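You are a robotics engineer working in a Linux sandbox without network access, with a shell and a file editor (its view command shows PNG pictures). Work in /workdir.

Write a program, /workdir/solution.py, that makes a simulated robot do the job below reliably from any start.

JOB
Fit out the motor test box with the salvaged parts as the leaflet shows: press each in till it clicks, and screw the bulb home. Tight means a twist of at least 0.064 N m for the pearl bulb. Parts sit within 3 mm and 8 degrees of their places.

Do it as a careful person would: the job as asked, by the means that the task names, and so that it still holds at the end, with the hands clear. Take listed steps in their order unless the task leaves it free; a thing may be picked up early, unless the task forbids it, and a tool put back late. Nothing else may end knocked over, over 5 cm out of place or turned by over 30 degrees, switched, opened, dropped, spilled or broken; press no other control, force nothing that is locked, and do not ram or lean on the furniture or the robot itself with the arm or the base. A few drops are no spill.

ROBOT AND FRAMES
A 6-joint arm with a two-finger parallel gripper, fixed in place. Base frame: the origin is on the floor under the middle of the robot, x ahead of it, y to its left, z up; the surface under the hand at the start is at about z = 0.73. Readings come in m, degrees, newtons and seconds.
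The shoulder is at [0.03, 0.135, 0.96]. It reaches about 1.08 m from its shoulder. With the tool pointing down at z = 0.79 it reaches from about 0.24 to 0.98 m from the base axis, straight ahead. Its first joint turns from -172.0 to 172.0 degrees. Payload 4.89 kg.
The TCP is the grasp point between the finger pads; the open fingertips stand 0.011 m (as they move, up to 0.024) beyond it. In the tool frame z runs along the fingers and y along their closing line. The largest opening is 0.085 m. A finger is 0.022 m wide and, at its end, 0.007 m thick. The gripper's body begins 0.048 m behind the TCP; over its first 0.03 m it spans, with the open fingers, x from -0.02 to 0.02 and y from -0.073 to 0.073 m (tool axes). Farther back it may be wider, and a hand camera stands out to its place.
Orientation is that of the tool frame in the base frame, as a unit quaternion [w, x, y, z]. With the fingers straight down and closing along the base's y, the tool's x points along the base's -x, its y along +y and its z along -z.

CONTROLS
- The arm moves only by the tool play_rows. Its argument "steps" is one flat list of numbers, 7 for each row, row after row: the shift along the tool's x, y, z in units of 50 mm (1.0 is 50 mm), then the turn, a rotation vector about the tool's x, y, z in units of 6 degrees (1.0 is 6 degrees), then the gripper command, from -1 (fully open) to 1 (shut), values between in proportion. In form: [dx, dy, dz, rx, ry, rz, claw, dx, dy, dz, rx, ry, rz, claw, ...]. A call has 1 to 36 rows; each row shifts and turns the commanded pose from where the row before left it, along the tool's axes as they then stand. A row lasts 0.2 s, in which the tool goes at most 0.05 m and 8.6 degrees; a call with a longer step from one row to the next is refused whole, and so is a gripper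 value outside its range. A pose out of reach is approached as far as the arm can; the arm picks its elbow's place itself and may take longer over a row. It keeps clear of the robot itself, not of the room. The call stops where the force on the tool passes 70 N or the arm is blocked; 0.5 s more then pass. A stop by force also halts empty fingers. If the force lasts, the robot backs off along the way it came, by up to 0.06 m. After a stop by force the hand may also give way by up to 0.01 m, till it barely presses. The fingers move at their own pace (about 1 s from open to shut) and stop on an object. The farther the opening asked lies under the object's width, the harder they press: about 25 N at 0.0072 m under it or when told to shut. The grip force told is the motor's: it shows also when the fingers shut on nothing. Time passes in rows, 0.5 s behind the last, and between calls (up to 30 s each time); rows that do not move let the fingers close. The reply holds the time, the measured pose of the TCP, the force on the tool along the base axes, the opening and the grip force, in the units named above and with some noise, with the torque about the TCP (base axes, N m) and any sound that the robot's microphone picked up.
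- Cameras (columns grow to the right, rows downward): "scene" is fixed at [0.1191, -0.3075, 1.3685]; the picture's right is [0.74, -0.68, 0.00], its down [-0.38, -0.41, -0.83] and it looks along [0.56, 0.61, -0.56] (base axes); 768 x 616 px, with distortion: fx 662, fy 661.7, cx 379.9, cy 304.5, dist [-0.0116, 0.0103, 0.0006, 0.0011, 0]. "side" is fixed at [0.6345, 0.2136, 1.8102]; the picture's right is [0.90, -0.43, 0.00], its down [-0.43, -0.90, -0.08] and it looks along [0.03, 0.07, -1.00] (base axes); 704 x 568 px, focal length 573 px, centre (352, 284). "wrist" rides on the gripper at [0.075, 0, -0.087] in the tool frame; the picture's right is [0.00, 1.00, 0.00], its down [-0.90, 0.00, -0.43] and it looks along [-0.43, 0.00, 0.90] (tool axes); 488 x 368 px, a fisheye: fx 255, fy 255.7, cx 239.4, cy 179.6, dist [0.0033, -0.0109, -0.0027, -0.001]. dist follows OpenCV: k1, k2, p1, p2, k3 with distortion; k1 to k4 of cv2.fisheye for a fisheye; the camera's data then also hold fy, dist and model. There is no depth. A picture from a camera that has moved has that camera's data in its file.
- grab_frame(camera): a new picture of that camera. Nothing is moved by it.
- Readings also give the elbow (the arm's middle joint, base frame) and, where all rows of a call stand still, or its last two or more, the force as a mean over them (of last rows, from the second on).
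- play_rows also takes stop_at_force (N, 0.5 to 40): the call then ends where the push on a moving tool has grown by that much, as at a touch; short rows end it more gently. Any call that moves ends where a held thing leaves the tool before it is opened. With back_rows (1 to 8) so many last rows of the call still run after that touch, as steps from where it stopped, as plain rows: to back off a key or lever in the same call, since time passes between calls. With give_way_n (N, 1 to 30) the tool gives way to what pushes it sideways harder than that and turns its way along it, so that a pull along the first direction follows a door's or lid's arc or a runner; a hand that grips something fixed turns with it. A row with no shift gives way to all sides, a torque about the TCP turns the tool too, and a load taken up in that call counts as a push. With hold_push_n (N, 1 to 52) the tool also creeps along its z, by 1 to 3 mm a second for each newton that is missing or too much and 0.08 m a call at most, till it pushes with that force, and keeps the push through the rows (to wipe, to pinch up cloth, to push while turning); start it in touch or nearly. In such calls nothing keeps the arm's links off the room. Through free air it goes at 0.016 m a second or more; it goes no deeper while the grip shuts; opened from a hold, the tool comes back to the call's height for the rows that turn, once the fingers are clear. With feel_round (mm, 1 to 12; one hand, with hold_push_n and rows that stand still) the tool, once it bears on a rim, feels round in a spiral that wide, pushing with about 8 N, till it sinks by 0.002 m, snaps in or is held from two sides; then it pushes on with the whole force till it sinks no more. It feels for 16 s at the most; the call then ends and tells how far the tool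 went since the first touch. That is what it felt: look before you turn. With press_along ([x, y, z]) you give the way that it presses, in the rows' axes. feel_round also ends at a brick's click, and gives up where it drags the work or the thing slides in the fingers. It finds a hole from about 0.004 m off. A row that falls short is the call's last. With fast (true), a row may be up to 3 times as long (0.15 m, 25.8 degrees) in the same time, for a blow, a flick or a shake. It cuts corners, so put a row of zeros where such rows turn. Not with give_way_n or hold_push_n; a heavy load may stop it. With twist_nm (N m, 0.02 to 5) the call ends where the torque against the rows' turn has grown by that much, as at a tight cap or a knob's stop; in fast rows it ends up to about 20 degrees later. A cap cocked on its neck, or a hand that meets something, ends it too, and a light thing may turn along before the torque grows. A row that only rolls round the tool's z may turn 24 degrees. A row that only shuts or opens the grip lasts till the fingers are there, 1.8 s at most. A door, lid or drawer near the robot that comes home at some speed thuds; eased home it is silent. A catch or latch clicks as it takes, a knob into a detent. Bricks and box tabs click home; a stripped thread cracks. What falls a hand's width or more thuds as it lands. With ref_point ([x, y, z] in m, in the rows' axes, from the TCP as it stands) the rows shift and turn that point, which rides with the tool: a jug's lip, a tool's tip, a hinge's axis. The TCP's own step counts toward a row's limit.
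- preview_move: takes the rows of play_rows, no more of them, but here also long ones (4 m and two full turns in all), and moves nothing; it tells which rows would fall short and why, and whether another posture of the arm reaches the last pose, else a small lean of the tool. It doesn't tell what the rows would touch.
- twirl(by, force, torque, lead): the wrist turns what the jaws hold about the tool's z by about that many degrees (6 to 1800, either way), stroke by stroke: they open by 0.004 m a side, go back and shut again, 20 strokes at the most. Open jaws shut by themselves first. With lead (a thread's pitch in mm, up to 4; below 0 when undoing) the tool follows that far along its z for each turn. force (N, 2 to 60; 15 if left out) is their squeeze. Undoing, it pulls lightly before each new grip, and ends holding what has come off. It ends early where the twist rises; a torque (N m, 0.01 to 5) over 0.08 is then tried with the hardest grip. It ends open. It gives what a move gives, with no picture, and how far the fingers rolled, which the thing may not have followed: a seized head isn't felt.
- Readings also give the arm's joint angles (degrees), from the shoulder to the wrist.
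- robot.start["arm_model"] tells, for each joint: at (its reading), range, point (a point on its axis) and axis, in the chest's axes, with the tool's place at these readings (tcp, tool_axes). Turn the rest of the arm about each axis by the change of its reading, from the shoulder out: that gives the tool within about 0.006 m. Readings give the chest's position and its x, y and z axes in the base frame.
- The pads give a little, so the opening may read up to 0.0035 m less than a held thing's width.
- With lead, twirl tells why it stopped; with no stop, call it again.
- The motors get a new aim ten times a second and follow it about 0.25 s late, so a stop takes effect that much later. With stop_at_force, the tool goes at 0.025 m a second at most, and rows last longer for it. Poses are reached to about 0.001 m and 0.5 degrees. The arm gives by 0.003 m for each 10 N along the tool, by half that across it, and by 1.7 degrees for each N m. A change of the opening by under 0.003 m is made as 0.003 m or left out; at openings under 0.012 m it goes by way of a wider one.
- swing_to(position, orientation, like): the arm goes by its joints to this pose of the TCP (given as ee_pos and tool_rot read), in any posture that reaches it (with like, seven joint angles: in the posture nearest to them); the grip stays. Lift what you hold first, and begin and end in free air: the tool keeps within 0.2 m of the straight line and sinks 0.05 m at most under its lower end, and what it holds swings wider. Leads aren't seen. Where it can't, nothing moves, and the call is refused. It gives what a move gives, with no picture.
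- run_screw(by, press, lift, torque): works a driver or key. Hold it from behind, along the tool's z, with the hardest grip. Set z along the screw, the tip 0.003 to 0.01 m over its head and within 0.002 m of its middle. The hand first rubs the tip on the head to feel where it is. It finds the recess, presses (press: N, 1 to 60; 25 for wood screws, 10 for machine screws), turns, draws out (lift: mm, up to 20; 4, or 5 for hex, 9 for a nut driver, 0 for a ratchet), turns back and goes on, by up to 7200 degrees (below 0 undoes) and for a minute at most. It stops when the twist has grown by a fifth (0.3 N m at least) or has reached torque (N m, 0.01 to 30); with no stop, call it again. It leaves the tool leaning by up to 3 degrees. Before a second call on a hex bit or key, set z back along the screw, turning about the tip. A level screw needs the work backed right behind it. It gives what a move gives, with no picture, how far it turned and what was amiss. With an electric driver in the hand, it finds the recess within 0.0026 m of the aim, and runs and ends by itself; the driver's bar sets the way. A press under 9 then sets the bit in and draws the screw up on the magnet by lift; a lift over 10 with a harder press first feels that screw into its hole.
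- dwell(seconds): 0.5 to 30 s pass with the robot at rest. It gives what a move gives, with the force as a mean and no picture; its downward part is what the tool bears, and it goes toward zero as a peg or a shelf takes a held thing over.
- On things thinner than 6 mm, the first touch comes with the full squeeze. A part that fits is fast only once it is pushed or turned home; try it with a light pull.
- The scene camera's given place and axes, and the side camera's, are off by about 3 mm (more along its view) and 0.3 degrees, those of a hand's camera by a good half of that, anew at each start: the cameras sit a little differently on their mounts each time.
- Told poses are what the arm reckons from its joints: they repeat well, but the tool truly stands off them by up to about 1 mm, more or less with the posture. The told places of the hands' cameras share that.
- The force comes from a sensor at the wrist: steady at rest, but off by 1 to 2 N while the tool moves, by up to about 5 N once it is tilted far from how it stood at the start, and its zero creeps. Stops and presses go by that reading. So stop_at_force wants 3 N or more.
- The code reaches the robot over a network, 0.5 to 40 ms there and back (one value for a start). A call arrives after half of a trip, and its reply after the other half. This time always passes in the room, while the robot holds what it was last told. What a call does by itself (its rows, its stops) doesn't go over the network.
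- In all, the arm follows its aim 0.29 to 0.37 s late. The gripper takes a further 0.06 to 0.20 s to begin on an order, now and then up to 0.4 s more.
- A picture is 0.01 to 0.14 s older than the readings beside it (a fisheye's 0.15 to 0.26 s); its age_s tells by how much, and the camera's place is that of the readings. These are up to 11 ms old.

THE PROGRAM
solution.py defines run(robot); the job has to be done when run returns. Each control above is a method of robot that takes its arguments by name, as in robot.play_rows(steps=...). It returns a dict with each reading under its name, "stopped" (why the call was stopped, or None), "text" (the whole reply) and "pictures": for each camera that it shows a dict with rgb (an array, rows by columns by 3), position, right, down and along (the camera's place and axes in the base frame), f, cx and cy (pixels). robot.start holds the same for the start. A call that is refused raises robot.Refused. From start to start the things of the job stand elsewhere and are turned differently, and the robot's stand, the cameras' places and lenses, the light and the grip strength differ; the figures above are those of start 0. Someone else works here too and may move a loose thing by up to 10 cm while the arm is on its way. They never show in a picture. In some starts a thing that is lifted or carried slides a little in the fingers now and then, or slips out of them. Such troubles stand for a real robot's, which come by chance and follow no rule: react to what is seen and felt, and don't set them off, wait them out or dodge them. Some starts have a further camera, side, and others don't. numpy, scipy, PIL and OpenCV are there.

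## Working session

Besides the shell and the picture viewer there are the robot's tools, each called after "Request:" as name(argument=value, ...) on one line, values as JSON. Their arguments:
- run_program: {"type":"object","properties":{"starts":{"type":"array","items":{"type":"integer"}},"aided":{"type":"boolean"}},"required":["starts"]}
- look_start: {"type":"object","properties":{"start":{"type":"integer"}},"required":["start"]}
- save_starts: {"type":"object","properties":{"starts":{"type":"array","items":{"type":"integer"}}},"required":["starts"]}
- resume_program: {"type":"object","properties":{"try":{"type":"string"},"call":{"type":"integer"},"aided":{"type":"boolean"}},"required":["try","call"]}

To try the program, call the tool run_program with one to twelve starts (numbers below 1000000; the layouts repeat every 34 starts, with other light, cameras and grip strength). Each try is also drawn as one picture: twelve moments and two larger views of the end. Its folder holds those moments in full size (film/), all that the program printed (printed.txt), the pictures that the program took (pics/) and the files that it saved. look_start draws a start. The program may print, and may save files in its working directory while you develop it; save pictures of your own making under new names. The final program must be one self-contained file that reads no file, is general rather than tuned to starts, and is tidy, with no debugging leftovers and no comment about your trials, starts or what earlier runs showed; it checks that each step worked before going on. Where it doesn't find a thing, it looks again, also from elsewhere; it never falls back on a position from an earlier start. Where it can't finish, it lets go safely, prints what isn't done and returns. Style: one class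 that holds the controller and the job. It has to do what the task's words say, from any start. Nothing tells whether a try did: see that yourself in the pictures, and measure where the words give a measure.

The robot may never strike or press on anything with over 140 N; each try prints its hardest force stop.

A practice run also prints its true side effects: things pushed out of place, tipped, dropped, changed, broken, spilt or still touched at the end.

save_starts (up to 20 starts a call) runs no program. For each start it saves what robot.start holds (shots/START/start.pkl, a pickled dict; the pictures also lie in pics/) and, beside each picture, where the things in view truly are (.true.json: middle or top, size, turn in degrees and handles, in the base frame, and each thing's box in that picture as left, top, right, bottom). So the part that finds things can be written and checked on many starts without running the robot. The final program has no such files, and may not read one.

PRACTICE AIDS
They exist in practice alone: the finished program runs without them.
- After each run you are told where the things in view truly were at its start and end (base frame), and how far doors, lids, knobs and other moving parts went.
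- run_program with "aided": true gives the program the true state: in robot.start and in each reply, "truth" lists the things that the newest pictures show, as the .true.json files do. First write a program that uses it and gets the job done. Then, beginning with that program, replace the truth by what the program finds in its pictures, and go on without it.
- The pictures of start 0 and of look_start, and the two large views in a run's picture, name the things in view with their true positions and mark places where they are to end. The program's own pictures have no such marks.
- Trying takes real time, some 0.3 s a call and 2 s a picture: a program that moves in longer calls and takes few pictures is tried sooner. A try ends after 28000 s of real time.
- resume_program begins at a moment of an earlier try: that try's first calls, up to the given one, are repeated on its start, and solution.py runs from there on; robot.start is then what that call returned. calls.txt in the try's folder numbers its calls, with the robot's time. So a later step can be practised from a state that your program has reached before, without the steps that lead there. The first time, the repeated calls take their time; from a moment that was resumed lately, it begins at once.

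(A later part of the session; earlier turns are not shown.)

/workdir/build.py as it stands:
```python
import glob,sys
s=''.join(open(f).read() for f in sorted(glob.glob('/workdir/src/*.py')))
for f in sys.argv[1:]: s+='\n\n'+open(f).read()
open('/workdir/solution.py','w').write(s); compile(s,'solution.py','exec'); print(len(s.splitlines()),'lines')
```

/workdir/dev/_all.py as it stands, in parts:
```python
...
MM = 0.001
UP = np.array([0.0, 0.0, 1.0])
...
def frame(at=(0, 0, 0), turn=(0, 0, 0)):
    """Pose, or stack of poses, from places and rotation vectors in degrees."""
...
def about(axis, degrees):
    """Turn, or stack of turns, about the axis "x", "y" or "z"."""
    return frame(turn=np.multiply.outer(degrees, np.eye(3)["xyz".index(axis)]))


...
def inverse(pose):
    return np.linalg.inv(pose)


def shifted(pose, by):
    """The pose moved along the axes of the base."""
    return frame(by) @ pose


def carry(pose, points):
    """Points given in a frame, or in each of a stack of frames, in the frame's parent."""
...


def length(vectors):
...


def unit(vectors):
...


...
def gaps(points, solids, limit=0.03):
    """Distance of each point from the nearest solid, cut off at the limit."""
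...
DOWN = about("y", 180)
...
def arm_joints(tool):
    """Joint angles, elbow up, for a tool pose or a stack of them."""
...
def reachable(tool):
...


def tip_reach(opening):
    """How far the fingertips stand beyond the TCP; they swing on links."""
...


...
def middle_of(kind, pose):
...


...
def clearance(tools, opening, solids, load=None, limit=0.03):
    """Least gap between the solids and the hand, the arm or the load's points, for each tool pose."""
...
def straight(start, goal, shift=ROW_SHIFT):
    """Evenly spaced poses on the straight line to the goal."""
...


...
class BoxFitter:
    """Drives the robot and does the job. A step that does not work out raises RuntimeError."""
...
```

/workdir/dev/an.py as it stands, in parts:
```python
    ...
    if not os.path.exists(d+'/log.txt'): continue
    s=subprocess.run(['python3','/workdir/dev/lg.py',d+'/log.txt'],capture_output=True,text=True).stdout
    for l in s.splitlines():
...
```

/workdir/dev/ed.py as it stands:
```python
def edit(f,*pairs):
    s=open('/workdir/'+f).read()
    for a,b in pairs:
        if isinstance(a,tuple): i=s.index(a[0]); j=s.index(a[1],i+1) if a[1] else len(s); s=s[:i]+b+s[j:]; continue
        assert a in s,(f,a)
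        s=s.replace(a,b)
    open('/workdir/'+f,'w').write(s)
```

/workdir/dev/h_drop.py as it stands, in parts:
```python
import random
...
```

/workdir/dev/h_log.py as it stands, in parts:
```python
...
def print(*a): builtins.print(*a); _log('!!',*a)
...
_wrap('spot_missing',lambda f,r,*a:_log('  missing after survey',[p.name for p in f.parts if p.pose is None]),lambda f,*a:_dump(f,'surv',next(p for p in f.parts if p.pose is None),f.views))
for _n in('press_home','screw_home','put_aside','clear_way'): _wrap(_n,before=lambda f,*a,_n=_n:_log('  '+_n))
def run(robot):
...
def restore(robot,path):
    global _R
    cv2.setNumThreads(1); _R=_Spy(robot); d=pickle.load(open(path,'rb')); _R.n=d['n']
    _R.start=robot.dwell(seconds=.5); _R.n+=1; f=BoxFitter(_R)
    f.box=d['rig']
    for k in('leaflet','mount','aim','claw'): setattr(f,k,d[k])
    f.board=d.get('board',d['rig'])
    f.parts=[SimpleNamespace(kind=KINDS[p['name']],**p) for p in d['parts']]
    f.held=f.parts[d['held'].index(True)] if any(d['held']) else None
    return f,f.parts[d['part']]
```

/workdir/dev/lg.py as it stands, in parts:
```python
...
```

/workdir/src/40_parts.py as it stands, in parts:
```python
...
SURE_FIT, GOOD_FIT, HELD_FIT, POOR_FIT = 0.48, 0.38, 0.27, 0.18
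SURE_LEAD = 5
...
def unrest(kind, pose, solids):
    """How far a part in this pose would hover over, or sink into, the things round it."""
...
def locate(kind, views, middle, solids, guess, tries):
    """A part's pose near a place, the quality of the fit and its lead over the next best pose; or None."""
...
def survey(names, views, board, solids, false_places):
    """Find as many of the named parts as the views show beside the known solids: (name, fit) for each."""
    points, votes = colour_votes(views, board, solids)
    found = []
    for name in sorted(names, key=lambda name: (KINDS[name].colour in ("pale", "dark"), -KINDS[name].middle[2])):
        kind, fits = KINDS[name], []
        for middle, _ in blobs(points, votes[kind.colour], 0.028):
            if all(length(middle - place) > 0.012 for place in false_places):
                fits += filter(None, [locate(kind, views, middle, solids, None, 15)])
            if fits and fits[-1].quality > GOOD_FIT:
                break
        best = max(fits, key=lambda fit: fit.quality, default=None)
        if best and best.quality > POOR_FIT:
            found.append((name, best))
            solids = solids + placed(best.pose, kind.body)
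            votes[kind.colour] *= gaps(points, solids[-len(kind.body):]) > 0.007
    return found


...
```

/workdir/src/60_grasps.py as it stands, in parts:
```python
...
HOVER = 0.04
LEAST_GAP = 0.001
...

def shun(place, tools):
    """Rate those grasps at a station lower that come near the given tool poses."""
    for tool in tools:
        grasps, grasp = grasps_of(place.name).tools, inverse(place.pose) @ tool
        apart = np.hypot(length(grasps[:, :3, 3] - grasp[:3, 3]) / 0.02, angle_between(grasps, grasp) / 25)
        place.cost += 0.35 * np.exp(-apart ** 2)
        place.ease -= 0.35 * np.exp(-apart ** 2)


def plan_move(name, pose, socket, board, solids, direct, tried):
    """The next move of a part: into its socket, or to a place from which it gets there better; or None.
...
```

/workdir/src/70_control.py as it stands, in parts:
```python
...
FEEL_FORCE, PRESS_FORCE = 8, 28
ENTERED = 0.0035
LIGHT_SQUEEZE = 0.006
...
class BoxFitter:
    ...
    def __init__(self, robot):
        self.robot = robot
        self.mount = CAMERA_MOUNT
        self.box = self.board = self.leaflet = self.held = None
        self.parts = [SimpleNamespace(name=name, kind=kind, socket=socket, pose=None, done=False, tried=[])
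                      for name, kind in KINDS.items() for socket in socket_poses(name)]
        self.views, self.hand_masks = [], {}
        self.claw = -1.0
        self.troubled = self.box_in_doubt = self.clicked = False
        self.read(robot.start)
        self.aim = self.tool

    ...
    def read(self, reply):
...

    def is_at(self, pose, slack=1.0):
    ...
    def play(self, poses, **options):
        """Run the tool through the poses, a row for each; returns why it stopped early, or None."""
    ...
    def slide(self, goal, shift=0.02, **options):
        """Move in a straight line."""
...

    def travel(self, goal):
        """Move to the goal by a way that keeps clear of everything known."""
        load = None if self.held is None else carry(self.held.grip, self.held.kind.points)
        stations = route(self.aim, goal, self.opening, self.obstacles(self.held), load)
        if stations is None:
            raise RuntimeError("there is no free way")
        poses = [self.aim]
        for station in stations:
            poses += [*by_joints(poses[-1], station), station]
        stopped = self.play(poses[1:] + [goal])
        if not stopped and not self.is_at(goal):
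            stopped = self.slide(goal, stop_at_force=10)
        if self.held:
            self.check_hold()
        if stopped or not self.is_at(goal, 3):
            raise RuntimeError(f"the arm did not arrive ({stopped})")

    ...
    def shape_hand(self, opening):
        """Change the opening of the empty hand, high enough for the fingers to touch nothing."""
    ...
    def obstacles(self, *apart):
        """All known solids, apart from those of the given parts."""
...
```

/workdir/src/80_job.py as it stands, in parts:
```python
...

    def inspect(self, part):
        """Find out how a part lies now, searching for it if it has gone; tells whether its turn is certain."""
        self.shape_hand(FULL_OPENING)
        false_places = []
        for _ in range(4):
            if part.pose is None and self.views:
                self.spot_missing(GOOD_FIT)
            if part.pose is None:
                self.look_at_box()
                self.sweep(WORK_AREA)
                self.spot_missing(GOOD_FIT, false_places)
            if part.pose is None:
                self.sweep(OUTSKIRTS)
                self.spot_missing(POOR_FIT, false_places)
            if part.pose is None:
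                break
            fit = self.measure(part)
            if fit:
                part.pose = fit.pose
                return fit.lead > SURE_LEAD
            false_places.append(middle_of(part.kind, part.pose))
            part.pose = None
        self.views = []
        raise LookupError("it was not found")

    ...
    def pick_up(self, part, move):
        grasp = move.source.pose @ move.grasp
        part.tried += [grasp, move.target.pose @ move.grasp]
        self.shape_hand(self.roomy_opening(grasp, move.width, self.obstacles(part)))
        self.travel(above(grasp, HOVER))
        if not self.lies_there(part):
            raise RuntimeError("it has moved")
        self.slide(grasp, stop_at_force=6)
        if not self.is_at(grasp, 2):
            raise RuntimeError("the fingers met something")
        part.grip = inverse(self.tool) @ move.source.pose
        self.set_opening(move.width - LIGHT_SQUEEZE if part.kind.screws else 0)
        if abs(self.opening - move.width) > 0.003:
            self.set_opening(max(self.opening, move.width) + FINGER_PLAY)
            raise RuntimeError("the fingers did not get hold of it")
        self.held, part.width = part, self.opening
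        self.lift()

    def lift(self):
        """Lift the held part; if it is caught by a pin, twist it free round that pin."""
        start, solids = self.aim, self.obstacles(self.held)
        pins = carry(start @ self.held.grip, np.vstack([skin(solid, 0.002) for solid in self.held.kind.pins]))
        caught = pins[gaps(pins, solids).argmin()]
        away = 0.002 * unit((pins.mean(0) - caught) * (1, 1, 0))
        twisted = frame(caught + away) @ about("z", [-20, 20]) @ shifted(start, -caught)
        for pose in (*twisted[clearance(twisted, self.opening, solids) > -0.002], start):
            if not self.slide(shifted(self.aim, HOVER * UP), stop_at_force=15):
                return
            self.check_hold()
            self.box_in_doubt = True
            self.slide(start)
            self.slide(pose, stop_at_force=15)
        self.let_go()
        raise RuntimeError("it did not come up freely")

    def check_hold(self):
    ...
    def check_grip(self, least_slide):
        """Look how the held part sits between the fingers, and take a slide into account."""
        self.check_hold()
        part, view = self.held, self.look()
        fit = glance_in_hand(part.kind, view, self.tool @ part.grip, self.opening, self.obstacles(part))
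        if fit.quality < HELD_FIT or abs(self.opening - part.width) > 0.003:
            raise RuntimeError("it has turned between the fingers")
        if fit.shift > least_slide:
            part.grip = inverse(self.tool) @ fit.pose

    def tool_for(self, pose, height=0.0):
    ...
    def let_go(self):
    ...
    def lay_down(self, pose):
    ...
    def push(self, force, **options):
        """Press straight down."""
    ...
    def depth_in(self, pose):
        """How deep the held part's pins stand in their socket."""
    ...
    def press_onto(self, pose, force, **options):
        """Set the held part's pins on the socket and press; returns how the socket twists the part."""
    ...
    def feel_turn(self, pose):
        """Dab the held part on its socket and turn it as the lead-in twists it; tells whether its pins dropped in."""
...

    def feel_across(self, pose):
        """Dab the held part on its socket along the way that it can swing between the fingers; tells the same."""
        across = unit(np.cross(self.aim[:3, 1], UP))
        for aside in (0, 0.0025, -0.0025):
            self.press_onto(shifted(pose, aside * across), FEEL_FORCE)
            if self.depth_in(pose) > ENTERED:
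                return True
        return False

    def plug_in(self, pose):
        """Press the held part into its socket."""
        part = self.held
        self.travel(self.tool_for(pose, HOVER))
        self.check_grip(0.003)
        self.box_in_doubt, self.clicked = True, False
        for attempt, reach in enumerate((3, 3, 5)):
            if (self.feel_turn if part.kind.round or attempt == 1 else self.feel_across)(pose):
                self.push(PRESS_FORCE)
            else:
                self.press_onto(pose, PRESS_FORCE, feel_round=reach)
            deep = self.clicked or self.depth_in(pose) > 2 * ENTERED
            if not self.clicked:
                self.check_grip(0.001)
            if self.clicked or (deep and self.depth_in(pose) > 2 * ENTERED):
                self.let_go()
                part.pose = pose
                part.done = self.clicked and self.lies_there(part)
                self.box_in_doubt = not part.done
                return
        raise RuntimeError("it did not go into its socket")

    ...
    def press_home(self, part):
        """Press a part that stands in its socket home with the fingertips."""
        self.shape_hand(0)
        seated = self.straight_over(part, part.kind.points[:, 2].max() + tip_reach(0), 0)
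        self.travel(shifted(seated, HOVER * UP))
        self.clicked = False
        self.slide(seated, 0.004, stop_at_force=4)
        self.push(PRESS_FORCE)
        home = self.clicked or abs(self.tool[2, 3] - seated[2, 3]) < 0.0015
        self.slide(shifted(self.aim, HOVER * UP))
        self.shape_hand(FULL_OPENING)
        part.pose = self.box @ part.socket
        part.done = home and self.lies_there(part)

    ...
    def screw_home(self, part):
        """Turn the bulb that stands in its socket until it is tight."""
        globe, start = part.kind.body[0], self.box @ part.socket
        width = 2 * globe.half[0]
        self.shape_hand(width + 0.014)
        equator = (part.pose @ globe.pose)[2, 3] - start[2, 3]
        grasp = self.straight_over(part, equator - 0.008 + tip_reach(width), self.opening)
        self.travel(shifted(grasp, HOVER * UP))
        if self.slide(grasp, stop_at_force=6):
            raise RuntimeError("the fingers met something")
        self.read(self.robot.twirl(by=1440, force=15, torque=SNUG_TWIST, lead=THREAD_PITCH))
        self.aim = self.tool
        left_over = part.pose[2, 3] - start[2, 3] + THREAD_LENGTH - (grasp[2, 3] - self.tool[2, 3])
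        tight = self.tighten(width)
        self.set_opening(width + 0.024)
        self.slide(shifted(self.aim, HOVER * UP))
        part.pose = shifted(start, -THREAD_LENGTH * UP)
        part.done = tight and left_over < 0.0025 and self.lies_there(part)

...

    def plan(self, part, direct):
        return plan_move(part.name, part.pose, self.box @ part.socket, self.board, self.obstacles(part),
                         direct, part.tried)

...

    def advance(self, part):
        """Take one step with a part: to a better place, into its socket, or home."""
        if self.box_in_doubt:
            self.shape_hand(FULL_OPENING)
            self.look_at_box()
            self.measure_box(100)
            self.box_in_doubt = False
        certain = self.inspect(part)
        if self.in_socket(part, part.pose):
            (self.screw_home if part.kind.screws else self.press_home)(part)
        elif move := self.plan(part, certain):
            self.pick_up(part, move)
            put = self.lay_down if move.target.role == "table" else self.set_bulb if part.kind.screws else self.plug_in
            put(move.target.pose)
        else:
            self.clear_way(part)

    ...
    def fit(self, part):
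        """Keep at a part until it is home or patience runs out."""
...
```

```bash
cd /workdir && cat > /tmp/e.py <<'E'
import sys; sys.path.insert(0,'/workdir/dev')
from ed import edit
edit('src/40_parts.py',(('''            if all(length(middle - place) > 0.012 for place in false_places):''','''        best = max(fits, key=lambda fit: fit.quality, default=None)'''),
'''            fresh = all(length(middle - place) > 0.012 for place in false_places)
            if fresh and (fit := locate(kind, views, middle, solids, None, 15)):
                fit.quality -= 30 * max(unrest(kind, fit.pose, solids) - 0.001, 0)
                fits.append(fit)
                if fit.quality > GOOD_FIT:
                    break
'''))
edit('src/70_control.py',('pose=None, done=False, tried=[])','pose=None, done=False, tried=[], misses=0)'),
('''    def travel(self, goal):''','''    def approach(self, goal, force):
        """Move gently in a straight line, stopping at a touch; tells whether the tool got there."""
        if not self.slide(goal, stop_at_force=force) and not self.is_at(goal, 2):
            self.slide(goal, stop_at_force=force)
        return self.is_at(goal, 2)

    def travel(self, goal):'''))
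edit('src/60_grasps.py',('''def shun(place, tools):''','''def plan_drag(kind, pose, solids, tried):
    """Tool poses that set the shut fingertips on a part and draw it to where there is more room; or None."""
    points, middle = carry(pose, kind.points), middle_of(kind, pose)
    ways = about("z", np.arange(0, 360, 15))[:, :3, 0] * 0.026
    room = gaps(points + np.multiply.outer((0.3, 0.6, 1), ways)[:, :, None], solids)
    worth = (room.mean(2) + room.min(2).clip(max=0)).mean(0) / MM
    for tool in tried:
        worth -= 2 * (length((middle + ways - tool[:3, 3])[:, :2]) < 0.012)
    top = points[length((points - middle)[:, :2]) < 0.011, 2].max()
    turns = about("z", np.arange(0, 360, 15))[:, None] @ about("y", [0, -20, 20]) @ DOWN
    starts = frame((*middle[:2], top)) @ turns.reshape(-1, 4, 4) @ frame(-tip_reach(0) * UP)
    ends = shifted(starts, ways[worth.argmax()])
    gap = np.min([clearance(tools, 0, solids, limit=0.008) * reachable(tools) for tools in (starts, ends)], 0)
    best = np.argmax(gap / MM - 30 * starts[:, 2, 2] - 0.3 * np.abs(arm_joints(starts)[:, 5]))
    return (starts[best], ends[best]) if gap[best] > LEAST_GAP else None


def shun(place, tools):'''))
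edit('src/80_job.py',
('''            if fit:
                part.pose = fit.pose
                return fit.lead > SURE_LEAD
''','''            doubles = self.neighbours(part, fit.pose, 0.011) if fit else []
            if fit and not any(other.done for other in doubles):
                for other in doubles:
                    other.pose = None
                part.pose = fit.pose
                return fit.lead > SURE_LEAD
'''),
('''    def inspect(self, part):''','''    def neighbours(self, part, pose, reach):
        """The other parts that are thought to lie within reach of a part in this pose, nearest first."""
        def apart(other):
            return length(middle_of(other.kind, other.pose) - middle_of(part.kind, pose))

        others = [other for other in self.parts if other is not part and other.pose is not None]
        return sorted((other for other in others if apart(other) < reach), key=apart)

    def inspect(self, part):'''),
('''        part.tried += [grasp, move.target.pose @ move.grasp]
''','''        part.tried += [grasp, move.target.pose @ move.grasp]
        part.misses += 1
'''),
('''        self.slide(grasp, stop_at_force=6)
        if not self.is_at(grasp, 2):
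''','''        if not self.approach(grasp, 6):
'''),
('''        self.lift()
''','''        self.lift()
        part.misses = 0
'''),
('''and take a slide into account."""''','''and take a slide into account; returns the way it slid."""'''),
('''        if fit.shift > least_slide:
            part.grip = inverse(self.tool) @ fit.pose
''','''        slid = (fit.pose - self.tool @ part.grip)[:3, 3]
        if fit.shift > least_slide:
            part.grip = inverse(self.tool) @ fit.pose
        return slid
'''),
(('    def feel_across','    def plug_in'),'''    def feel_across(self, pose, slid):
        """Dab the held part on its socket, making up for more or less of a slide; tells whether its pins dropped in."""
        across = unit(np.cross(self.aim[:3, 1], UP))
        for aside in np.copysign(MM, -slid @ across) * np.array([0, 3, -3, 5.5]):
            self.press_onto(shifted(pose, aside * across), FEEL_FORCE)
            if self.depth_in(pose) > ENTERED:
                return True
        return False

'''),
(('''        self.check_grip(0.003)
        self.box_in_doubt, self.clicked''','''                self.let_go()
                part.pose = pose
'''),'''        slid = self.check_grip(0.003)
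        self.box_in_doubt, self.clicked = True, False
        for reach, by_turning in ((3, part.kind.round), (3, True), (5, False)):
            if self.feel_turn(pose) if by_turning else self.feel_across(pose, slid):
                self.push(PRESS_FORCE)
            else:
                self.press_onto(pose, PRESS_FORCE, feel_round=reach)
            stands = self.clicked or self.depth_in(pose) > STANDS_ALONE
            if not self.clicked:
                slid = self.check_grip(0.001)
            if self.clicked or (stands and self.depth_in(pose) > STANDS_ALONE):
'''),
('''        self.slide(seated, 0.004, stop_at_force=4)
        self.push(PRESS_FORCE)
''','''        self.slide(seated, 0.004, stop_at_force=4)
        self.slide(shifted(seated, -0.01 * UP), 0.001, stop_at_force=PRESS_FORCE)
'''),
('''        if self.slide(grasp, stop_at_force=6):
''','''        if not self.approach(grasp, 6):
'''),
(('    def plan(self','    def advance'),'''    def plan(self, part, direct, without=()):
        return plan_move(part.name, part.pose, self.box @ part.socket, self.board, self.obstacles(part, *without),
                         direct, part.tried)

    def drag(self, part):
        """Draw a part that the fingers cannot get round to a roomier place, with the fingertips on its top."""
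        self.shape_hand(0)
        stroke = plan_drag(part.kind, part.pose, self.obstacles(part), part.tried)
        part.misses = 0
        if stroke is None:
            raise RuntimeError("the fingers cannot get at it")
        start, end = stroke
        part.tried.append(end)
        self.travel(shifted(start, HOVER * UP))
        self.slide(shifted(start, -0.002 * UP), 0.004, stop_at_force=3)
        self.play(straight(self.aim, shifted(self.aim, (end - start)[:3, 3]), 0.002), hold_push_n=5, stop_at_force=10)
        self.slide(shifted(self.aim, HOVER * UP), 0.004)
        part.pose = shifted(part.pose, 0.6 * (end - start)[:3, 3])

    def clear_way(self, part):
        """Make room for the fingers round a part: lay aside a loose part that is in their way, or else drag it."""
        others = [other for other in self.neighbours(part, part.pose, 0.15) if not other.done][:3]
        culprits = (other for count, other in enumerate(others, 1) if self.plan(part, False, others[:count]))
        if culprit := next(culprits, None):
            self.inspect(culprit)
            if culprit.misses < 2 and (move := self.plan(culprit, False)):
                self.pick_up(culprit, move)
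                self.lay_down(move.target.pose)
                return
        if part.pose is not None:
            self.drag(part)

'''),
('''        elif move := self.plan(part, certain):''','''        elif part.misses > 2:
            self.drag(part)
        elif move := self.plan(part, certain):'''))
edit('src/70_control.py',('ENTERED = 0.0035','ENTERED, STANDS_ALONE = 0.0035, 0.0055'))
E
python3 /tmp/e.py && sed -i "s/f.parts=\[SimpleNamespace(kind=KINDS\[p\['name'\]\],\*\*p)/f.parts=[SimpleNamespace(kind=KINDS[p['name']],**dict({'misses':0},**p))/; s/'put_aside','clear_way')/'put_aside','clear_way','drag')/" dev/h_log.py && cat > dev/h_exp.py <<'E'
import os
def run(robot):
    f,p=restore(robot,open('/workdir/dev/exp.txt').read().strip())
    f.fit(p)
    builtins.print(p.done)
E
echo /workdir/runs/031_start14/adv_253.pkl > dev/exp.txt; python3 build.py dev/h_log.py dev/h_exp.py
```

```text
1952 lines
```

Request:
resume_program(try="031_start14", call=253, aided=true)

```text
start 14: the program ran to its end; ended at 594 s after 35 calls; force stops 0; side effects: none; picture: runs/032_start14/film.png
truly, at the start (base frame, m): porcelain fuse middle [0.821, 0.217, 0.743], turned 0.0 degrees; porcelain fuse middle [0.499, 0.615, 0.75], turned -64.0 degrees; porcelain fuse middle [0.649, 0.092, 0.764], turned -126.0 degrees; black relay middle [0.607, 0.569, 0.756], turned 174.0 degrees; blue relay middle [0.712, -0.062, 0.742], turned 99.0 degrees; grey capacitor middle [0.772, 0.707, 0.764], turned 178.0 degrees; yellow capacitor middle [0.71, 0.165, 0.759], turned -85.0 degrees; green pilot light middle [0.539, 0.503, 0.765], turned 6.0 degrees; red jumper link middle [0.708, 0.647, 0.76], turned -114.0 degrees; red jumper link middle [0.505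, 0.102, 0.748], turned -123.0 degrees; pearl bulb middle [0.787, 0.595, 0.778], turned -58.0 degrees; motor test box middle [0.67, 0.37, 0.773], turned -90.0 degrees; fittings board middle [0.66, 0.37, 0.745], turned -90.0 degrees
truly, at the end (base frame, m): porcelain fuse middle [0.665, 0.492, 0.8], turned 90.0 degrees; porcelain fuse middle [0.666, 0.38, 0.799], turned -90.0 degrees; porcelain fuse middle [0.665, 0.436, 0.799], turned 90.0 degrees; black relay middle [0.665, 0.315, 0.799], turned -91.0 degrees; blue relay middle [0.665, 0.248, 0.798], turned -90.0 degrees; grey capacitor middle [0.772, 0.707, 0.764], turned 178.0 degrees; yellow capacitor middle [0.71, 0.165, 0.759], turned -86.0 degrees; green pilot light middle [0.732, 0.248, 0.802], turned -90.0 degrees; red jumper link middle [0.602, 0.464, 0.797], turned 90.0 degrees; red jumper link middle [0.602, 0.282, 0.797], turned 90.0 degrees; pearl bulb middle [0.787, 0.595, 0.778], turned -58.0 degrees; motor test box middle [0.67, 0.37, 0.773], turned -90.0 degrees; fittings board middle [0.66, 0.37, 0.745], turned -90.0 degrees; leaflet middle [0.93, 0.37, 0.863], turned -90.0 degrees
True
```

```bash
cd /workdir && python3 dev/lg.py 032_start14 | cut -c1-700
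```

```text
254== pilot light | measure 3 views q0.66 lead 16 at [-116. 80.6 23.4] ERR [-0.6 -0.5 -0. ] tilt 89/90 yaw 0 | clear_way | drag | {'hold_push_n': 5, 'stop_at_force': 10} (0.0)
266== pilot light | measure 3 views q0.58 lead 60 at [-129.3 77. 23.3] ERR [ 0.2 -0.1 0.1] tilt 89/90 yaw 7 | pick -> socket worth -0.59 width 24 lean 21,68 | lies True q0.46 shift 0.5 ERR [ 0.2 -0.1 0.1] tilt 89/90 yaw 7 | in hand q0.53 shift 2.3 ERR [0.1 0.4 0.3] tilt 0/2 yaw 1 | {'hold_push_n': 8} (F[0.21, 0.8, 4.62]) (0.0235) | {'hold_push_n': 28} ('snap') (F[-1.59, 0.49, 20.56]) (0.0235) | lies True q0.50 shift 0.2 ERR [ 0.3 -0.3 -0.1] tilt 0/0 yaw 0
```

```bash
cd /workdir && cat >> dev/h_drop.py <<'E'
_fit=BoxFitter.fit
def _dfit(self,part):
    if _rng.random()<.2 and not part.kind.screws: part.misses=3
    return _fit(self,part)
BoxFitter.fit=_dfit
E
python3 build.py dev/h_log.py dev/h_drop.py
```

```text
1972 lines
```

Request:
run_program(starts=[2,15,19,20,30,24,28,21,1,7,17,29], aided=true)

```text
start 2: the program ran to its end; ended at 1947 s after 955 calls; force stops 0; side effects: none; picture: runs/033_start2/film.png
truly, at the start (base frame, m): porcelain fuse middle [0.649, -0.18, 0.752], turned 127.0 degrees; porcelain fuse middle [0.457, 0.159, 0.75], turned -173.0 degrees; porcelain fuse middle [0.572, -0.263, 0.75], turned -89.0 degrees; black relay middle [0.651, 0.272, 0.756], turned -86.0 degrees; blue relay middle [0.769, -0.265, 0.749], turned -9.0 degrees; grey capacitor middle [0.769, 0.392, 0.764], turned 131.0 degrees; yellow capacitor middle [0.752, -0.135, 0.77], turned 55.0 degrees; green pilot light middle [0.485, 0.28, 0.765], turned 57.0 degrees; red jumper link middle [0.805, 0.369, 0.736], turned -109.0 degrees; red jumper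 link middle [0.436, -0.127, 0.748], turned 24.0 degrees; pearl bulb middle [0.7, 0.285, 0.778], turned -90.0 degrees; motor test box middle [0.62, 0.07, 0.773], turned -90.0 degrees; fittings board middle [0.61, 0.07, 0.745], turned -90.0 degrees; leaflet middle [0.88, 0.07, 0.863], turned -90.0 degrees
truly, at the end (base frame, m): porcelain fuse middle [0.615, 0.081, 0.799], turned 90.0 degrees; porcelain fuse middle [0.615, 0.137, 0.799], turned 90.0 degrees; porcelain fuse middle [0.615, 0.193, 0.799], turned -90.0 degrees; black relay middle [0.615, 0.016, 0.799], turned -90.0 degrees; blue relay middle [0.616, -0.051, 0.798], turned -90.0 degrees; grey capacitor middle [0.682, 0.091, 0.813], turned -88.0 degrees; yellow capacitor middle [0.682, 0.016, 0.807], turned -89.0 degrees; green pilot light middle [0.576, 0.193, 0.788], turned -173.0 degrees; red jumper link middle [0.553, -0.017, 0.797], turned -89.0 degrees; red jumper link middle [0.552, 0.165, 0.797], turned -90.0 degrees; pearl bulb middle [0.682, 0.176, 0.82], turned -89.0 degrees; motor test box middle [0.62, 0.071, 0.773], turned -90.0 degrees; fittings board middle [0.61, 0.07, 0.745], turned -90.0 degrees; leaflet middle [0.88, 0.07, 0.863], turned -90.0 degrees
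jumper link: it slipped out of the fingers
fuse: it slipped out of the fingers
fuse: it slipped out of the fingers
pilot light: it slipped out of the fingers
yellow capacitor: it slipped out of the fingers
grey capacitor: it slipped out of the fingers
Not done: pilot light
sim 1947 real 1691 cpu 181 mem 324

start 15: the program ran to its end; ended at 1296 s after 678 calls; force stops 0; side effects: none; picture: runs/033_start15/film.png
truly, at the start (base frame, m): porcelain fuse middle [0.659, 0.046, 0.752], turned -57.0 degrees; porcelain fuse middle [0.449, 0.543, 0.743], turned -178.0 degrees; porcelain fuse middle [0.726, 0.01, 0.755], turned 59.0 degrees; black relay middle [0.577, 0.458, 0.761], turned -121.0 degrees; blue relay middle [0.634, -0.051, 0.761], turned -126.0 degrees; grey capacitor middle [0.768, 0.515, 0.764], turned 101.0 degrees; yellow capacitor middle [0.737, 0.057, 0.77], turned -53.0 degrees; green pilot light middle [0.476, 0.352, 0.765], turned 106.0 degrees; red jumper link middle [0.648, 0.568, 0.76], turned -26.0 degrees; red jumper link middle [0.44, 0.126, 0.748], turned -100.0 degrees; pearl bulb middle [0.7, 0.485, 0.778], turned -90.0 degrees; motor test box middle [0.62, 0.27, 0.773], turned -90.0 degrees; fittings board middle [0.61, 0.27, 0.745], turned -90.0 degrees
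truly, at the end (base frame, m): porcelain fuse middle [0.616, 0.336, 0.799], turned -90.0 degrees; porcelain fuse middle [0.615, 0.392, 0.799], turned 90.0 degrees; porcelain fuse middle [0.615, 0.28, 0.799], turned -90.0 degrees; black relay middle [0.616, 0.215, 0.799], turned -90.0 degrees; blue relay middle [0.616, 0.148, 0.798], turned -90.0 degrees; grey capacitor middle [0.682, 0.29, 0.813], turned -89.0 degrees; yellow capacitor middle [0.683, 0.215, 0.807], turned -90.0 degrees; green pilot light middle [0.683, 0.148, 0.802], turned 90.0 degrees; red jumper link middle [0.552, 0.364, 0.797], turned -90.0 degrees; red jumper link middle [0.553, 0.182, 0.797], turned -90.0 degrees; pearl bulb middle [0.682, 0.375, 0.82], turned -85.0 degrees; motor test box middle [0.621, 0.27, 0.773], turned -90.0 degrees; fittings board middle [0.61, 0.27, 0.745], turned -90.0 degrees; leaflet middle [0.88, 0.232, 0.863], turned -92.0 degrees
fuse: it slipped out of the fingers
fuse: it slipped out of the fingers
fuse: it slipped out of the fingers
yellow capacitor: it slipped out of the fingers
grey capacitor: it slipped out of the fingers
All parts are home and the bulb is tight.
sim 1296 real 1293 cpu 106 mem 317

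start 19: the program ran to its end; ended at 1404 s after 778 calls; force stops 0; side effects: tb pilot on the floor; picture: runs/033_start19/film.png
truly, at the start (base frame, m): porcelain fuse middle [0.71, 0.105, 0.764], turned -90.0 degrees; porcelain fuse middle [0.52, 0.461, 0.752], turned -89.0 degrees; porcelain fuse middle [0.8, 0.067, 0.755], turned 131.0 degrees; black relay middle [0.71, 0.535, 0.764], turned -90.0 degrees; blue relay middle [0.668, -0.013, 0.749], turned -84.0 degrees; grey capacitor middle [0.75, 0.611, 0.776], turned 53.0 degrees; yellow capacitor middle [0.8, 0.109, 0.774], turned 0.0 degrees; green pilot light middle [0.583, 0.41, 0.765], turned 109.0 degrees; red jumper link middle [0.702, 0.658, 0.748], turned -83.0 degrees; red jumper link middle [0.591, 0.087, 0.76], turned -40.0 degrees; pearl bulb middle [0.8, 0.535, 0.778], turned -90.0 degrees; motor test box middle [0.72, 0.32, 0.773], turned -90.0 degrees; fittings board middle [0.71, 0.32, 0.745], turned -90.0 degrees
truly, at the end (base frame, m): porcelain fuse middle [0.715, 0.386, 0.8], turned -90.0 degrees; porcelain fuse middle [0.716, 0.442, 0.799], turned 90.0 degrees; porcelain fuse middle [0.716, 0.33, 0.8], turned 90.0 degrees; black relay middle [0.716, 0.265, 0.799], turned -90.0 degrees; blue relay middle [0.716, 0.198, 0.798], turned -90.0 degrees; grey capacitor middle [0.783, 0.34, 0.813], turned -90.0 degrees; yellow capacitor middle [0.783, 0.265, 0.807], turned -90.0 degrees; green pilot light middle [0.415, 0.407, 0.012], turned 124.0 degrees; red jumper link middle [0.652, 0.414, 0.797], turned -90.0 degrees; red jumper link middle [0.653, 0.232, 0.797], turned -90.0 degrees; pearl bulb middle [0.782, 0.425, 0.82], turned -42.0 degrees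; motor test box middle [0.721, 0.32, 0.773], turned -90.0 degrees; fittings board middle [0.71, 0.32, 0.745], turned -90.0 degrees; leaflet middle [0.976, 0.333, 0.863], turned -89.0 degrees
jumper link: it slipped out of the fingers
fuse: it slipped out of the fingers
fuse: it slipped out of the fingers
pilot light: it was not found
pilot light: it was not found
pilot light: it was not found
grey capacitor: it slipped out of the fingers
Not done: pilot light
sim 1404 real 1332 cpu 119 mem 298

start 20: the program ran to its end; ended at 1467 s after 736 calls; force stops 0; side effects: none; picture: runs/033_start20/film.png
truly, at the start (base frame, m): porcelain fuse middle [0.664, 0.168, 0.752], turned -111.0 degrees; porcelain fuse middle [0.442, 0.425, 0.74], turned 35.0 degrees; porcelain fuse middle [0.597, 0.124, 0.763], turned -170.0 degrees; black relay middle [0.61, 0.585, 0.764], turned -90.0 degrees; blue relay middle [0.623, 0.03, 0.749], turned -7.0 degrees; grey capacitor middle [0.723, 0.74, 0.747], turned -25.0 degrees; yellow capacitor middle [0.735, 0.166, 0.77], turned -4.0 degrees; green pilot light middle [0.514, 0.625, 0.765], turned 52.0 degrees; red jumper link middle [0.61, 0.66, 0.762], turned 0.0 degrees; red jumper link middle [0.44, 0.208, 0.748], turned 48.0 degrees; pearl bulb middle [0.7, 0.585, 0.778], turned -90.0 degrees
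truly, at the end (base frame, m): porcelain fuse middle [0.616, 0.436, 0.799], turned 90.0 degrees; porcelain fuse middle [0.616, 0.492, 0.8], turned -90.0 degrees; porcelain fuse middle [0.616, 0.38, 0.799], turned 90.0 degrees; black relay middle [0.616, 0.315, 0.799], turned -91.0 degrees; blue relay middle [0.616, 0.248, 0.798], turned -91.0 degrees; grey capacitor middle [0.683, 0.39, 0.813], turned 90.0 degrees; yellow capacitor middle [0.683, 0.315, 0.807], turned -91.0 degrees; green pilot light middle [0.683, 0.248, 0.802], turned 90.0 degrees; red jumper link middle [0.553, 0.282, 0.797], turned -90.0 degrees; red jumper link middle [0.553, 0.464, 0.797], turned -90.0 degrees; pearl bulb middle [0.683, 0.475, 0.82], turned -62.0 degrees; motor test box middle [0.621, 0.37, 0.773], turned -90.0 degrees; fittings board middle [0.61, 0.37, 0.745], turned -90.0 degrees; leaflet middle [0.879, 0.355, 0.863], turned -89.0 degrees
fuse: it slipped out of the fingers
fuse: it slipped out of the fingers
blue relay: it slipped out of the fingers
black relay: it slipped out of the fingers
All parts are home and the bulb is tight.
sim 1467 real 1433 cpu 128 mem 321

start 30: the program ran to its end; ended at 1380 s after 712 calls; force stops 0; side effects: none; picture: runs/033_start30/film.png
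truly, at the start (base frame, m): porcelain fuse middle [0.61, 0.055, 0.764], turned -90.0 degrees; porcelain fuse middle [0.392, 0.392, 0.74], turned 93.0 degrees; porcelain fuse middle [0.636, -0.066, 0.75], turned 65.0 degrees; black relay middle [0.61, 0.485, 0.764], turned -90.0 degrees; blue relay middle [0.582, 0.003, 0.761], turned 149.0 degrees; grey capacitor middle [0.74, 0.563, 0.776], turned -85.0 degrees; yellow capacitor middle [0.7, 0.055, 0.772], turned 0.0 degrees; green pilot light middle [0.46, 0.492, 0.753], turned 82.0 degrees; red jumper link middle [0.584, 0.609, 0.748], turned 25.0 degrees; red jumper link middle [0.476, 0.139, 0.76], turned 28.0 degrees; pearl bulb middle [0.7, 0.485, 0.778], turned -90.0 degrees
truly, at the end (base frame, m): porcelain fuse middle [0.615, 0.336, 0.799], turned -90.0 degrees; porcelain fuse middle [0.616, 0.28, 0.8], turned -90.0 degrees; porcelain fuse middle [0.616, 0.392, 0.799], turned -90.0 degrees; black relay middle [0.615, 0.215, 0.799], turned -90.0 degrees; blue relay middle [0.616, 0.148, 0.799], turned -90.0 degrees; grey capacitor middle [0.683, 0.29, 0.813], turned 90.0 degrees; yellow capacitor middle [0.683, 0.215, 0.807], turned -90.0 degrees; green pilot light middle [0.683, 0.148, 0.802], turned -90.0 degrees; red jumper link middle [0.553, 0.182, 0.797], turned -90.0 degrees; red jumper link middle [0.553, 0.364, 0.797], turned -90.0 degrees; pearl bulb middle [0.683, 0.375, 0.82], turned -91.0 degrees; motor test box middle [0.621, 0.27, 0.773], turned -90.0 degrees; fittings board middle [0.61, 0.27, 0.745], turned -90.0 degrees; leaflet middle [0.88, 0.293, 0.863], turned -92.0 degrees
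jumper link: it slipped out of the fingers
jumper link: it slipped out of the fingers
fuse: it slipped out of the fingers
blue relay: it slipped out of the fingers
black relay: it slipped out of the fingers
pilot light: it slipped out of the fingers
All parts are home and the bulb is tight.
sim 1380 real 1305 cpu 96 mem 317

start 24: the program ran to its end; ended at 1302 s after 636 calls; force stops 0; side effects: none; picture: runs/033_start24/film.png
truly, at the start (base frame, m): porcelain fuse middle [0.662, 0.081, 0.752], turned -110.0 degrees; porcelain fuse middle [0.544, 0.497, 0.742], turned 5.0 degrees; porcelain fuse middle [0.721, -0.02, 0.764], turned -77.0 degrees; black relay middle [0.678, 0.479, 0.762], turned 169.0 degrees; blue relay middle [0.846, -0.106, 0.742], turned 0.0 degrees; grey capacitor middle [0.674, 0.535, 0.776], turned -158.0 degrees; yellow capacitor middle [0.866, 0.077, 0.751], turned -102.0 degrees; green pilot light middle [0.588, 0.434, 0.765], turned -179.0 degrees; red jumper link middle [0.751, 0.573, 0.748], turned -56.0 degrees; red jumper link middle [0.63, -0.004, 0.76], turned 95.0 degrees; pearl bulb middle [0.8, 0.485, 0.778], turned -90.0 degrees; motor test box middle [0.72, 0.27, 0.773], turned -90.0 degrees; fittings board middle [0.71, 0.27, 0.745], turned -90.0 degrees
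truly, at the end (base frame, m): porcelain fuse middle [0.716, 0.336, 0.8], turned -90.0 degrees; porcelain fuse middle [0.716, 0.392, 0.799], turned -90.0 degrees; porcelain fuse middle [0.715, 0.28, 0.8], turned -90.0 degrees; black relay middle [0.715, 0.215, 0.799], turned -90.0 degrees; blue relay middle [0.715, 0.148, 0.798], turned -90.0 degrees; grey capacitor middle [0.782, 0.29, 0.813], turned -90.0 degrees; yellow capacitor middle [0.782, 0.215, 0.807], turned -90.0 degrees; green pilot light middle [0.782, 0.148, 0.802], turned 90.0 degrees; red jumper link middle [0.652, 0.364, 0.797], turned -90.0 degrees; red jumper link middle [0.652, 0.182, 0.797], turned 89.0 degrees; pearl bulb middle [0.782, 0.375, 0.82], turned -61.0 degrees; motor test box middle [0.72, 0.27, 0.773], turned -90.0 degrees; fittings board middle [0.71, 0.27, 0.745], turned -90.0 degrees; leaflet middle [0.982, 0.277, 0.863], turned -89.0 degrees
fuse: it slipped out of the fingers
fuse: it slipped out of the fingers
grey capacitor: it slipped out of the fingers
All parts are home and the bulb is tight.
sim 1302 real 1201 cpu 104 mem 297

start 28: the program ran to its end; ended at 1311 s after 680 calls; force stops 0; side effects: none; picture: runs/033_start28/film.png
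truly, at the start (base frame, m): porcelain fuse middle [0.61, -0.045, 0.764], turned -90.0 degrees; porcelain fuse middle [0.461, 0.539, 0.752], turned 26.0 degrees; porcelain fuse middle [0.521, -0.22, 0.75], turned 134.0 degrees; black relay middle [0.57, 0.376, 0.762], turned -93.0 degrees; blue relay middle [0.807, -0.094, 0.742], turned 62.0 degrees; grey capacitor middle [0.661, 0.444, 0.759], turned 172.0 degrees; yellow capacitor middle [0.7, -0.045, 0.772], turned 0.0 degrees; green pilot light middle [0.47, 0.38, 0.765], turned -109.0 degrees; red jumper link middle [0.768, 0.439, 0.748], turned -115.0 degrees; red jumper link middle [0.48, 0.028, 0.76], turned 80.0 degrees; pearl bulb middle [0.7, 0.385, 0.778], turned -90.0 degrees; motor test box middle [0.62, 0.17, 0.773], turned -90.0 degrees; fittings board middle [0.61, 0.17, 0.745], turned -90.0 degrees
truly, at the end (base frame, m): porcelain fuse middle [0.616, 0.236, 0.8], turned -90.0 degrees; porcelain fuse middle [0.616, 0.18, 0.799], turned 90.0 degrees; porcelain fuse middle [0.616, 0.292, 0.799], turned -90.0 degrees; black relay middle [0.616, 0.115, 0.799], turned -90.0 degrees; blue relay middle [0.616, 0.048, 0.798], turned -91.0 degrees; grey capacitor middle [0.682, 0.19, 0.813], turned 91.0 degrees; yellow capacitor middle [0.683, 0.115, 0.807], turned -90.0 degrees; green pilot light middle [0.683, 0.048, 0.802], turned 90.0 degrees; red jumper link middle [0.553, 0.082, 0.797], turned 90.0 degrees; red jumper link middle [0.553, 0.264, 0.797], turned 90.0 degrees; pearl bulb middle [0.683, 0.275, 0.82], turned -3.0 degrees; motor test box middle [0.621, 0.17, 0.773], turned -90.0 degrees; fittings board middle [0.61, 0.17, 0.745], turned -90.0 degrees; leaflet middle [0.87, 0.161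, 0.863], turned -89.0 degrees
jumper link: it slipped out of the fingers
fuse: it slipped out of the fingers
fuse: the fingers did not get hold of it
fuse: the fingers did not get hold of it
fuse: the fingers did not get hold of it
blue relay: it slipped out of the fingers
black relay: it slipped out of the fingers
All parts are home and the bulb is tight.
sim 1311 real 1249 cpu 107 mem 318

start 21: the program ran to its end; ended at 1528 s after 794 calls; force stops 0; side effects: none; picture: runs/033_start21/film.png
truly, at the start (base frame, m): porcelain fuse middle [0.709, 0.056, 0.764], turned -90.0 degrees; porcelain fuse middle [0.657, 0.516, 0.752], turned -76.0 degrees; porcelain fuse middle [0.708, -0.122, 0.75], turned 7.0 degrees; black relay middle [0.666, 0.469, 0.762], turned 173.0 degrees; blue relay middle [0.739, -0.033, 0.761], turned -20.0 degrees; grey capacitor middle [0.751, 0.66, 0.747], turned 6.0 degrees; yellow capacitor middle [0.766, 0.072, 0.755], turned -132.0 degrees; green pilot light middle [0.591, 0.602, 0.753], turned -48.0 degrees; red jumper link middle [0.836, 0.608, 0.748], turned -139.0 degrees; red jumper link middle [0.638, 0.012, 0.76], turned 86.0 degrees; pearl bulb middle [0.8, 0.485, 0.778], turned -90.0 degrees; motor test box middle [0.72, 0.27, 0.773], turned -90.0 degrees; fittings board middle [0.71, 0.27, 0.745], turned -90.0 degrees
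truly, at the end (base frame, m): porcelain fuse middle [0.716, 0.337, 0.799], turned 90.0 degrees; porcelain fuse middle [0.716, 0.281, 0.8], turned 90.0 degrees; porcelain fuse middle [0.716, 0.393, 0.8], turned -90.0 degrees; black relay middle [0.716, 0.216, 0.799], turned -90.0 degrees; blue relay middle [0.716, 0.148, 0.798], turned -90.0 degrees; grey capacitor middle [0.783, 0.29, 0.813], turned 91.0 degrees; yellow capacitor middle [0.783, 0.215, 0.807], turned -90.0 degrees; green pilot light middle [0.783, 0.148, 0.802], turned -90.0 degrees; red jumper link middle [0.653, 0.183, 0.797], turned 90.0 degrees; red jumper link middle [0.653, 0.365, 0.797], turned -90.0 degrees; pearl bulb middle [0.783, 0.375, 0.82], turned -32.0 degrees; motor test box middle [0.721, 0.271, 0.773], turned -90.0 degrees; fittings board middle [0.71, 0.27, 0.745], turned -90.0 degrees; leaflet middle [0.982, 0.261, 0.863], turned -88.0 degrees
jumper link: it slipped out of the fingers
fuse: it slipped out of the fingers
blue relay: it slipped out of the fingers
pilot light: it slipped out of the fingers
yellow capacitor: it slipped out of the fingers
grey capacitor: it slipped out of the fingers
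All parts are home and the bulb is tight.
sim 1528 real 1433 cpu 121 mem 296

start 1: the program ran to its end; ended at 1704 s after 876 calls; force stops 0; side effects: none; picture: runs/033_start1/film.png
truly, at the start (base frame, m): porcelain fuse middle [0.66, -0.163, 0.752], turned -24.0 degrees; porcelain fuse middle [0.435, 0.283, 0.74], turned 176.0 degrees; porcelain fuse middle [0.645, -0.272, 0.75], turned 88.0 degrees; black relay middle [0.602, 0.26, 0.763], turned -115.0 degrees; blue relay middle [0.569, -0.228, 0.761], turned 14.0 degrees; grey capacitor middle [0.567, 0.408, 0.764], turned -143.0 degrees; yellow capacitor middle [0.7, -0.145, 0.772], turned 0.0 degrees; green pilot light middle [0.42, 0.251, 0.753], turned 57.0 degrees; red jumper link middle [0.797, 0.381, 0.736], turned -68.0 degrees; red jumper link middle [0.489, -0.018, 0.76], turned -80.0 degrees; pearl bulb middle [0.7, 0.285, 0.778], turned -90.0 degrees; motor test box middle [0.62, 0.07, 0.773], turned -90.0 degrees; fittings board middle [0.61, 0.07, 0.745], turned -90.0 degrees
truly, at the end (base frame, m): porcelain fuse middle [0.616, 0.136, 0.8], turned -90.0 degrees; porcelain fuse middle [0.616, 0.08, 0.8], turned 90.0 degrees; porcelain fuse middle [0.616, 0.192, 0.8], turned -90.0 degrees; black relay middle [0.616, 0.015, 0.799], turned -90.0 degrees; blue relay middle [0.616, -0.052, 0.798], turned -90.0 degrees; grey capacitor middle [0.683, 0.09, 0.813], turned 90.0 degrees; yellow capacitor middle [0.683, 0.015, 0.807], turned -90.0 degrees; green pilot light middle [0.683, -0.051, 0.802], turned 90.0 degrees; red jumper link middle [0.553, -0.018, 0.797], turned -90.0 degrees; red jumper link middle [0.552, 0.164, 0.797], turned -90.0 degrees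; pearl bulb middle [0.682, 0.175, 0.82], turned -86.0 degrees; motor test box middle [0.621, 0.07, 0.773], turned -90.0 degrees; fittings board middle [0.61, 0.07, 0.745], turned -90.0 degrees; leaflet middle [0.875, 0.081, 0.863], turned -91.0 degrees
jumper link: it slipped out of the fingers
jumper link: it slipped out of the fingers
fuse: it slipped out of the fingers
fuse: it has turned between the fingers
fuse: it slipped out of the fingers
blue relay: it slipped out of the fingers
pilot light: it slipped out of the fingers
grey capacitor: it slipped out of the fingers
All parts are home and the bulb is tight.
sim 1704 real 1559 cpu 130 mem 313

start 7: the program ran to its end; ended at 1330 s after 664 calls; force stops 0; side effects: none; picture: runs/033_start7/film.png
truly, at the start (base frame, m): porcelain fuse middle [0.597, 0.089, 0.752], turned 90.0 degrees; porcelain fuse middle [0.469, 0.282, 0.752], turned 80.0 degrees; porcelain fuse middle [0.682, 0.019, 0.752], turned 96.0 degrees; black relay middle [0.649, 0.475, 0.756], turned -106.0 degrees; blue relay middle [0.81, 0.004, 0.742], turned 84.0 degrees; grey capacitor middle [0.61, 0.591, 0.776], turned 0.0 degrees; yellow capacitor middle [0.663, 0.079, 0.77], turned 7.0 degrees; green pilot light middle [0.56, 0.52, 0.754], turned -95.0 degrees; red jumper link middle [0.755, 0.597, 0.748], turned 162.0 degrees; red jumper link middle [0.559, -0.001, 0.76], turned -72.0 degrees; pearl bulb middle [0.7, 0.485, 0.778], turned -90.0 degrees; motor test box middle [0.62, 0.27, 0.773], turned -90.0 degrees; fittings board middle [0.61, 0.27, 0.745], turned -90.0 degrees
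truly, at the end (base frame, m): porcelain fuse middle [0.616, 0.336, 0.799], turned -90.0 degrees; porcelain fuse middle [0.616, 0.28, 0.799], turned 90.0 degrees; porcelain fuse middle [0.616, 0.392, 0.8], turned -90.0 degrees; black relay middle [0.615, 0.215, 0.799], turned -90.0 degrees; blue relay middle [0.616, 0.148, 0.798], turned -90.0 degrees; grey capacitor middle [0.683, 0.29, 0.813], turned -91.0 degrees; yellow capacitor middle [0.682, 0.215, 0.807], turned 89.0 degrees; green pilot light middle [0.682, 0.148, 0.802], turned -90.0 degrees; red jumper link middle [0.552, 0.364, 0.797], turned 90.0 degrees; red jumper link middle [0.552, 0.182, 0.797], turned -90.0 degrees; pearl bulb middle [0.682, 0.375, 0.82], turned -96.0 degrees; motor test box middle [0.62, 0.27, 0.773], turned -90.0 degrees; fittings board middle [0.61, 0.27, 0.745], turned -90.0 degrees; leaflet middle [0.874, 0.265, 0.863], turned -91.0 degrees
jumper link: it slipped out of the fingers
fuse: it slipped out of the fingers
black relay: it slipped out of the fingers
yellow capacitor: it slipped out of the fingers
All parts are home and the bulb is tight.
sim 1330 real 1264 cpu 108 mem 318

start 17: the program ran to its end; ended at 1595 s after 801 calls; force stops 0; side effects: none; picture: runs/033_start17/film.png
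truly, at the start (base frame, m): porcelain fuse middle [0.757, 0.215, 0.75], turned 4.0 degrees; porcelain fuse middle [0.397, 0.703, 0.74], turned -27.0 degrees; porcelain fuse middle [0.766, 0.108, 0.75], turned -171.0 degrees; black relay middle [0.639, 0.645, 0.763], turned -161.0 degrees; blue relay middle [0.584, 0.024, 0.742], turned 24.0 degrees; grey capacitor middle [0.561, 0.672, 0.759], turned -35.0 degrees; yellow capacitor middle [0.684, 0.236, 0.765], turned -164.0 degrees; green pilot light middle [0.455, 0.602, 0.753], turned 41.0 degrees; red jumper link middle [0.761, 0.755, 0.748], turned 59.0 degrees; red jumper link middle [0.486, 0.262, 0.76], turned -143.0 degrees; pearl bulb middle [0.7, 0.635, 0.778], turned -90.0 degrees
truly, at the end (base frame, m): porcelain fuse middle [0.615, 0.431, 0.8], turned -90.0 degrees; porcelain fuse middle [0.615, 0.543, 0.8], turned 90.0 degrees; porcelain fuse middle [0.615, 0.487, 0.799], turned 90.0 degrees; black relay middle [0.615, 0.366, 0.799], turned -90.0 degrees; blue relay middle [0.615, 0.299, 0.798], turned -90.0 degrees; grey capacitor middle [0.682, 0.441, 0.813], turned -91.0 degrees; yellow capacitor middle [0.682, 0.366, 0.807], turned -88.0 degrees; green pilot light middle [0.682, 0.299, 0.802], turned -90.0 degrees; red jumper link middle [0.552, 0.333, 0.797], turned -90.0 degrees; red jumper link middle [0.552, 0.515, 0.797], turned 90.0 degrees; pearl bulb middle [0.682, 0.526, 0.82], turned -85.0 degrees; motor test box middle [0.62, 0.421, 0.773], turned -90.0 degrees; fittings board middle [0.61, 0.42, 0.745], turned -90.0 degrees; leaflet middle [0.88, 0.42, 0.863], turned -90.0 degrees
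jumper link: it slipped out of the fingers
jumper link: it slipped out of the fingers
fuse: it slipped out of the fingers
fuse: it slipped out of the fingers
blue relay: it slipped out of the fingers
yellow capacitor: it slipped out of the fingers
grey capacitor: it slipped out of the fingers
All parts are home and the bulb is tight.
sim 1596 real 1426 cpu 113 mem 292

start 29: the program ran to its end; ended at 1260 s after 657 calls; force stops 0; side effects: none; picture: runs/033_start29/film.png
truly, at the start (base frame, m): porcelain fuse middle [0.61, 0.255, 0.764], turned -90.0 degrees; porcelain fuse middle [0.45, 0.727, 0.747], turned 9.0 degrees; porcelain fuse middle [0.582, 0.2, 0.755], turned -37.0 degrees; black relay middle [0.61, 0.685, 0.764], turned -90.0 degrees; blue relay middle [0.653, 0.184, 0.761], turned -87.0 degrees; grey capacitor middle [0.747, 0.762, 0.776], turned 93.0 degrees; yellow capacitor middle [0.7, 0.255, 0.772], turned 0.0 degrees; green pilot light middle [0.473, 0.576, 0.765], turned 3.0 degrees; red jumper link middle [0.576, 0.75, 0.76], turned -94.0 degrees; red jumper link middle [0.446, 0.236, 0.748], turned 41.0 degrees; pearl bulb middle [0.7, 0.685, 0.778], turned -90.0 degrees
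truly, at the end (base frame, m): porcelain fuse middle [0.615, 0.537, 0.799], turned 90.0 degrees; porcelain fuse middle [0.615, 0.593, 0.8], turned -90.0 degrees; porcelain fuse middle [0.616, 0.481, 0.799], turned 90.0 degrees; black relay middle [0.615, 0.416, 0.799], turned -90.0 degrees; blue relay middle [0.616, 0.349, 0.798], turned -89.0 degrees; grey capacitor middle [0.682, 0.491, 0.813], turned -90.0 degrees; yellow capacitor middle [0.683, 0.416, 0.807], turned -89.0 degrees; green pilot light middle [0.683, 0.349, 0.802], turned -90.0 degrees; red jumper link middle [0.552, 0.565, 0.797], turned -90.0 degrees; red jumper link middle [0.552, 0.383, 0.797], turned -90.0 degrees; pearl bulb middle [0.682, 0.576, 0.82], turned -95.0 degrees; motor test box middle [0.62, 0.471, 0.773], turned -90.0 degrees; fittings board middle [0.61, 0.47, 0.745], turned -90.0 degrees; leaflet middle [0.883, 0.504, 0.863], turned -90.0 degrees
fuse: it slipped out of the fingers
fuse: it slipped out of the fingers
pilot light: it slipped out of the fingers
yellow capacitor: it slipped out of the fingers
grey capacitor: it slipped out of the fingers
All parts are home and the bulb is tight.
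sim 1260 real 1233 cpu 107 mem 304
```

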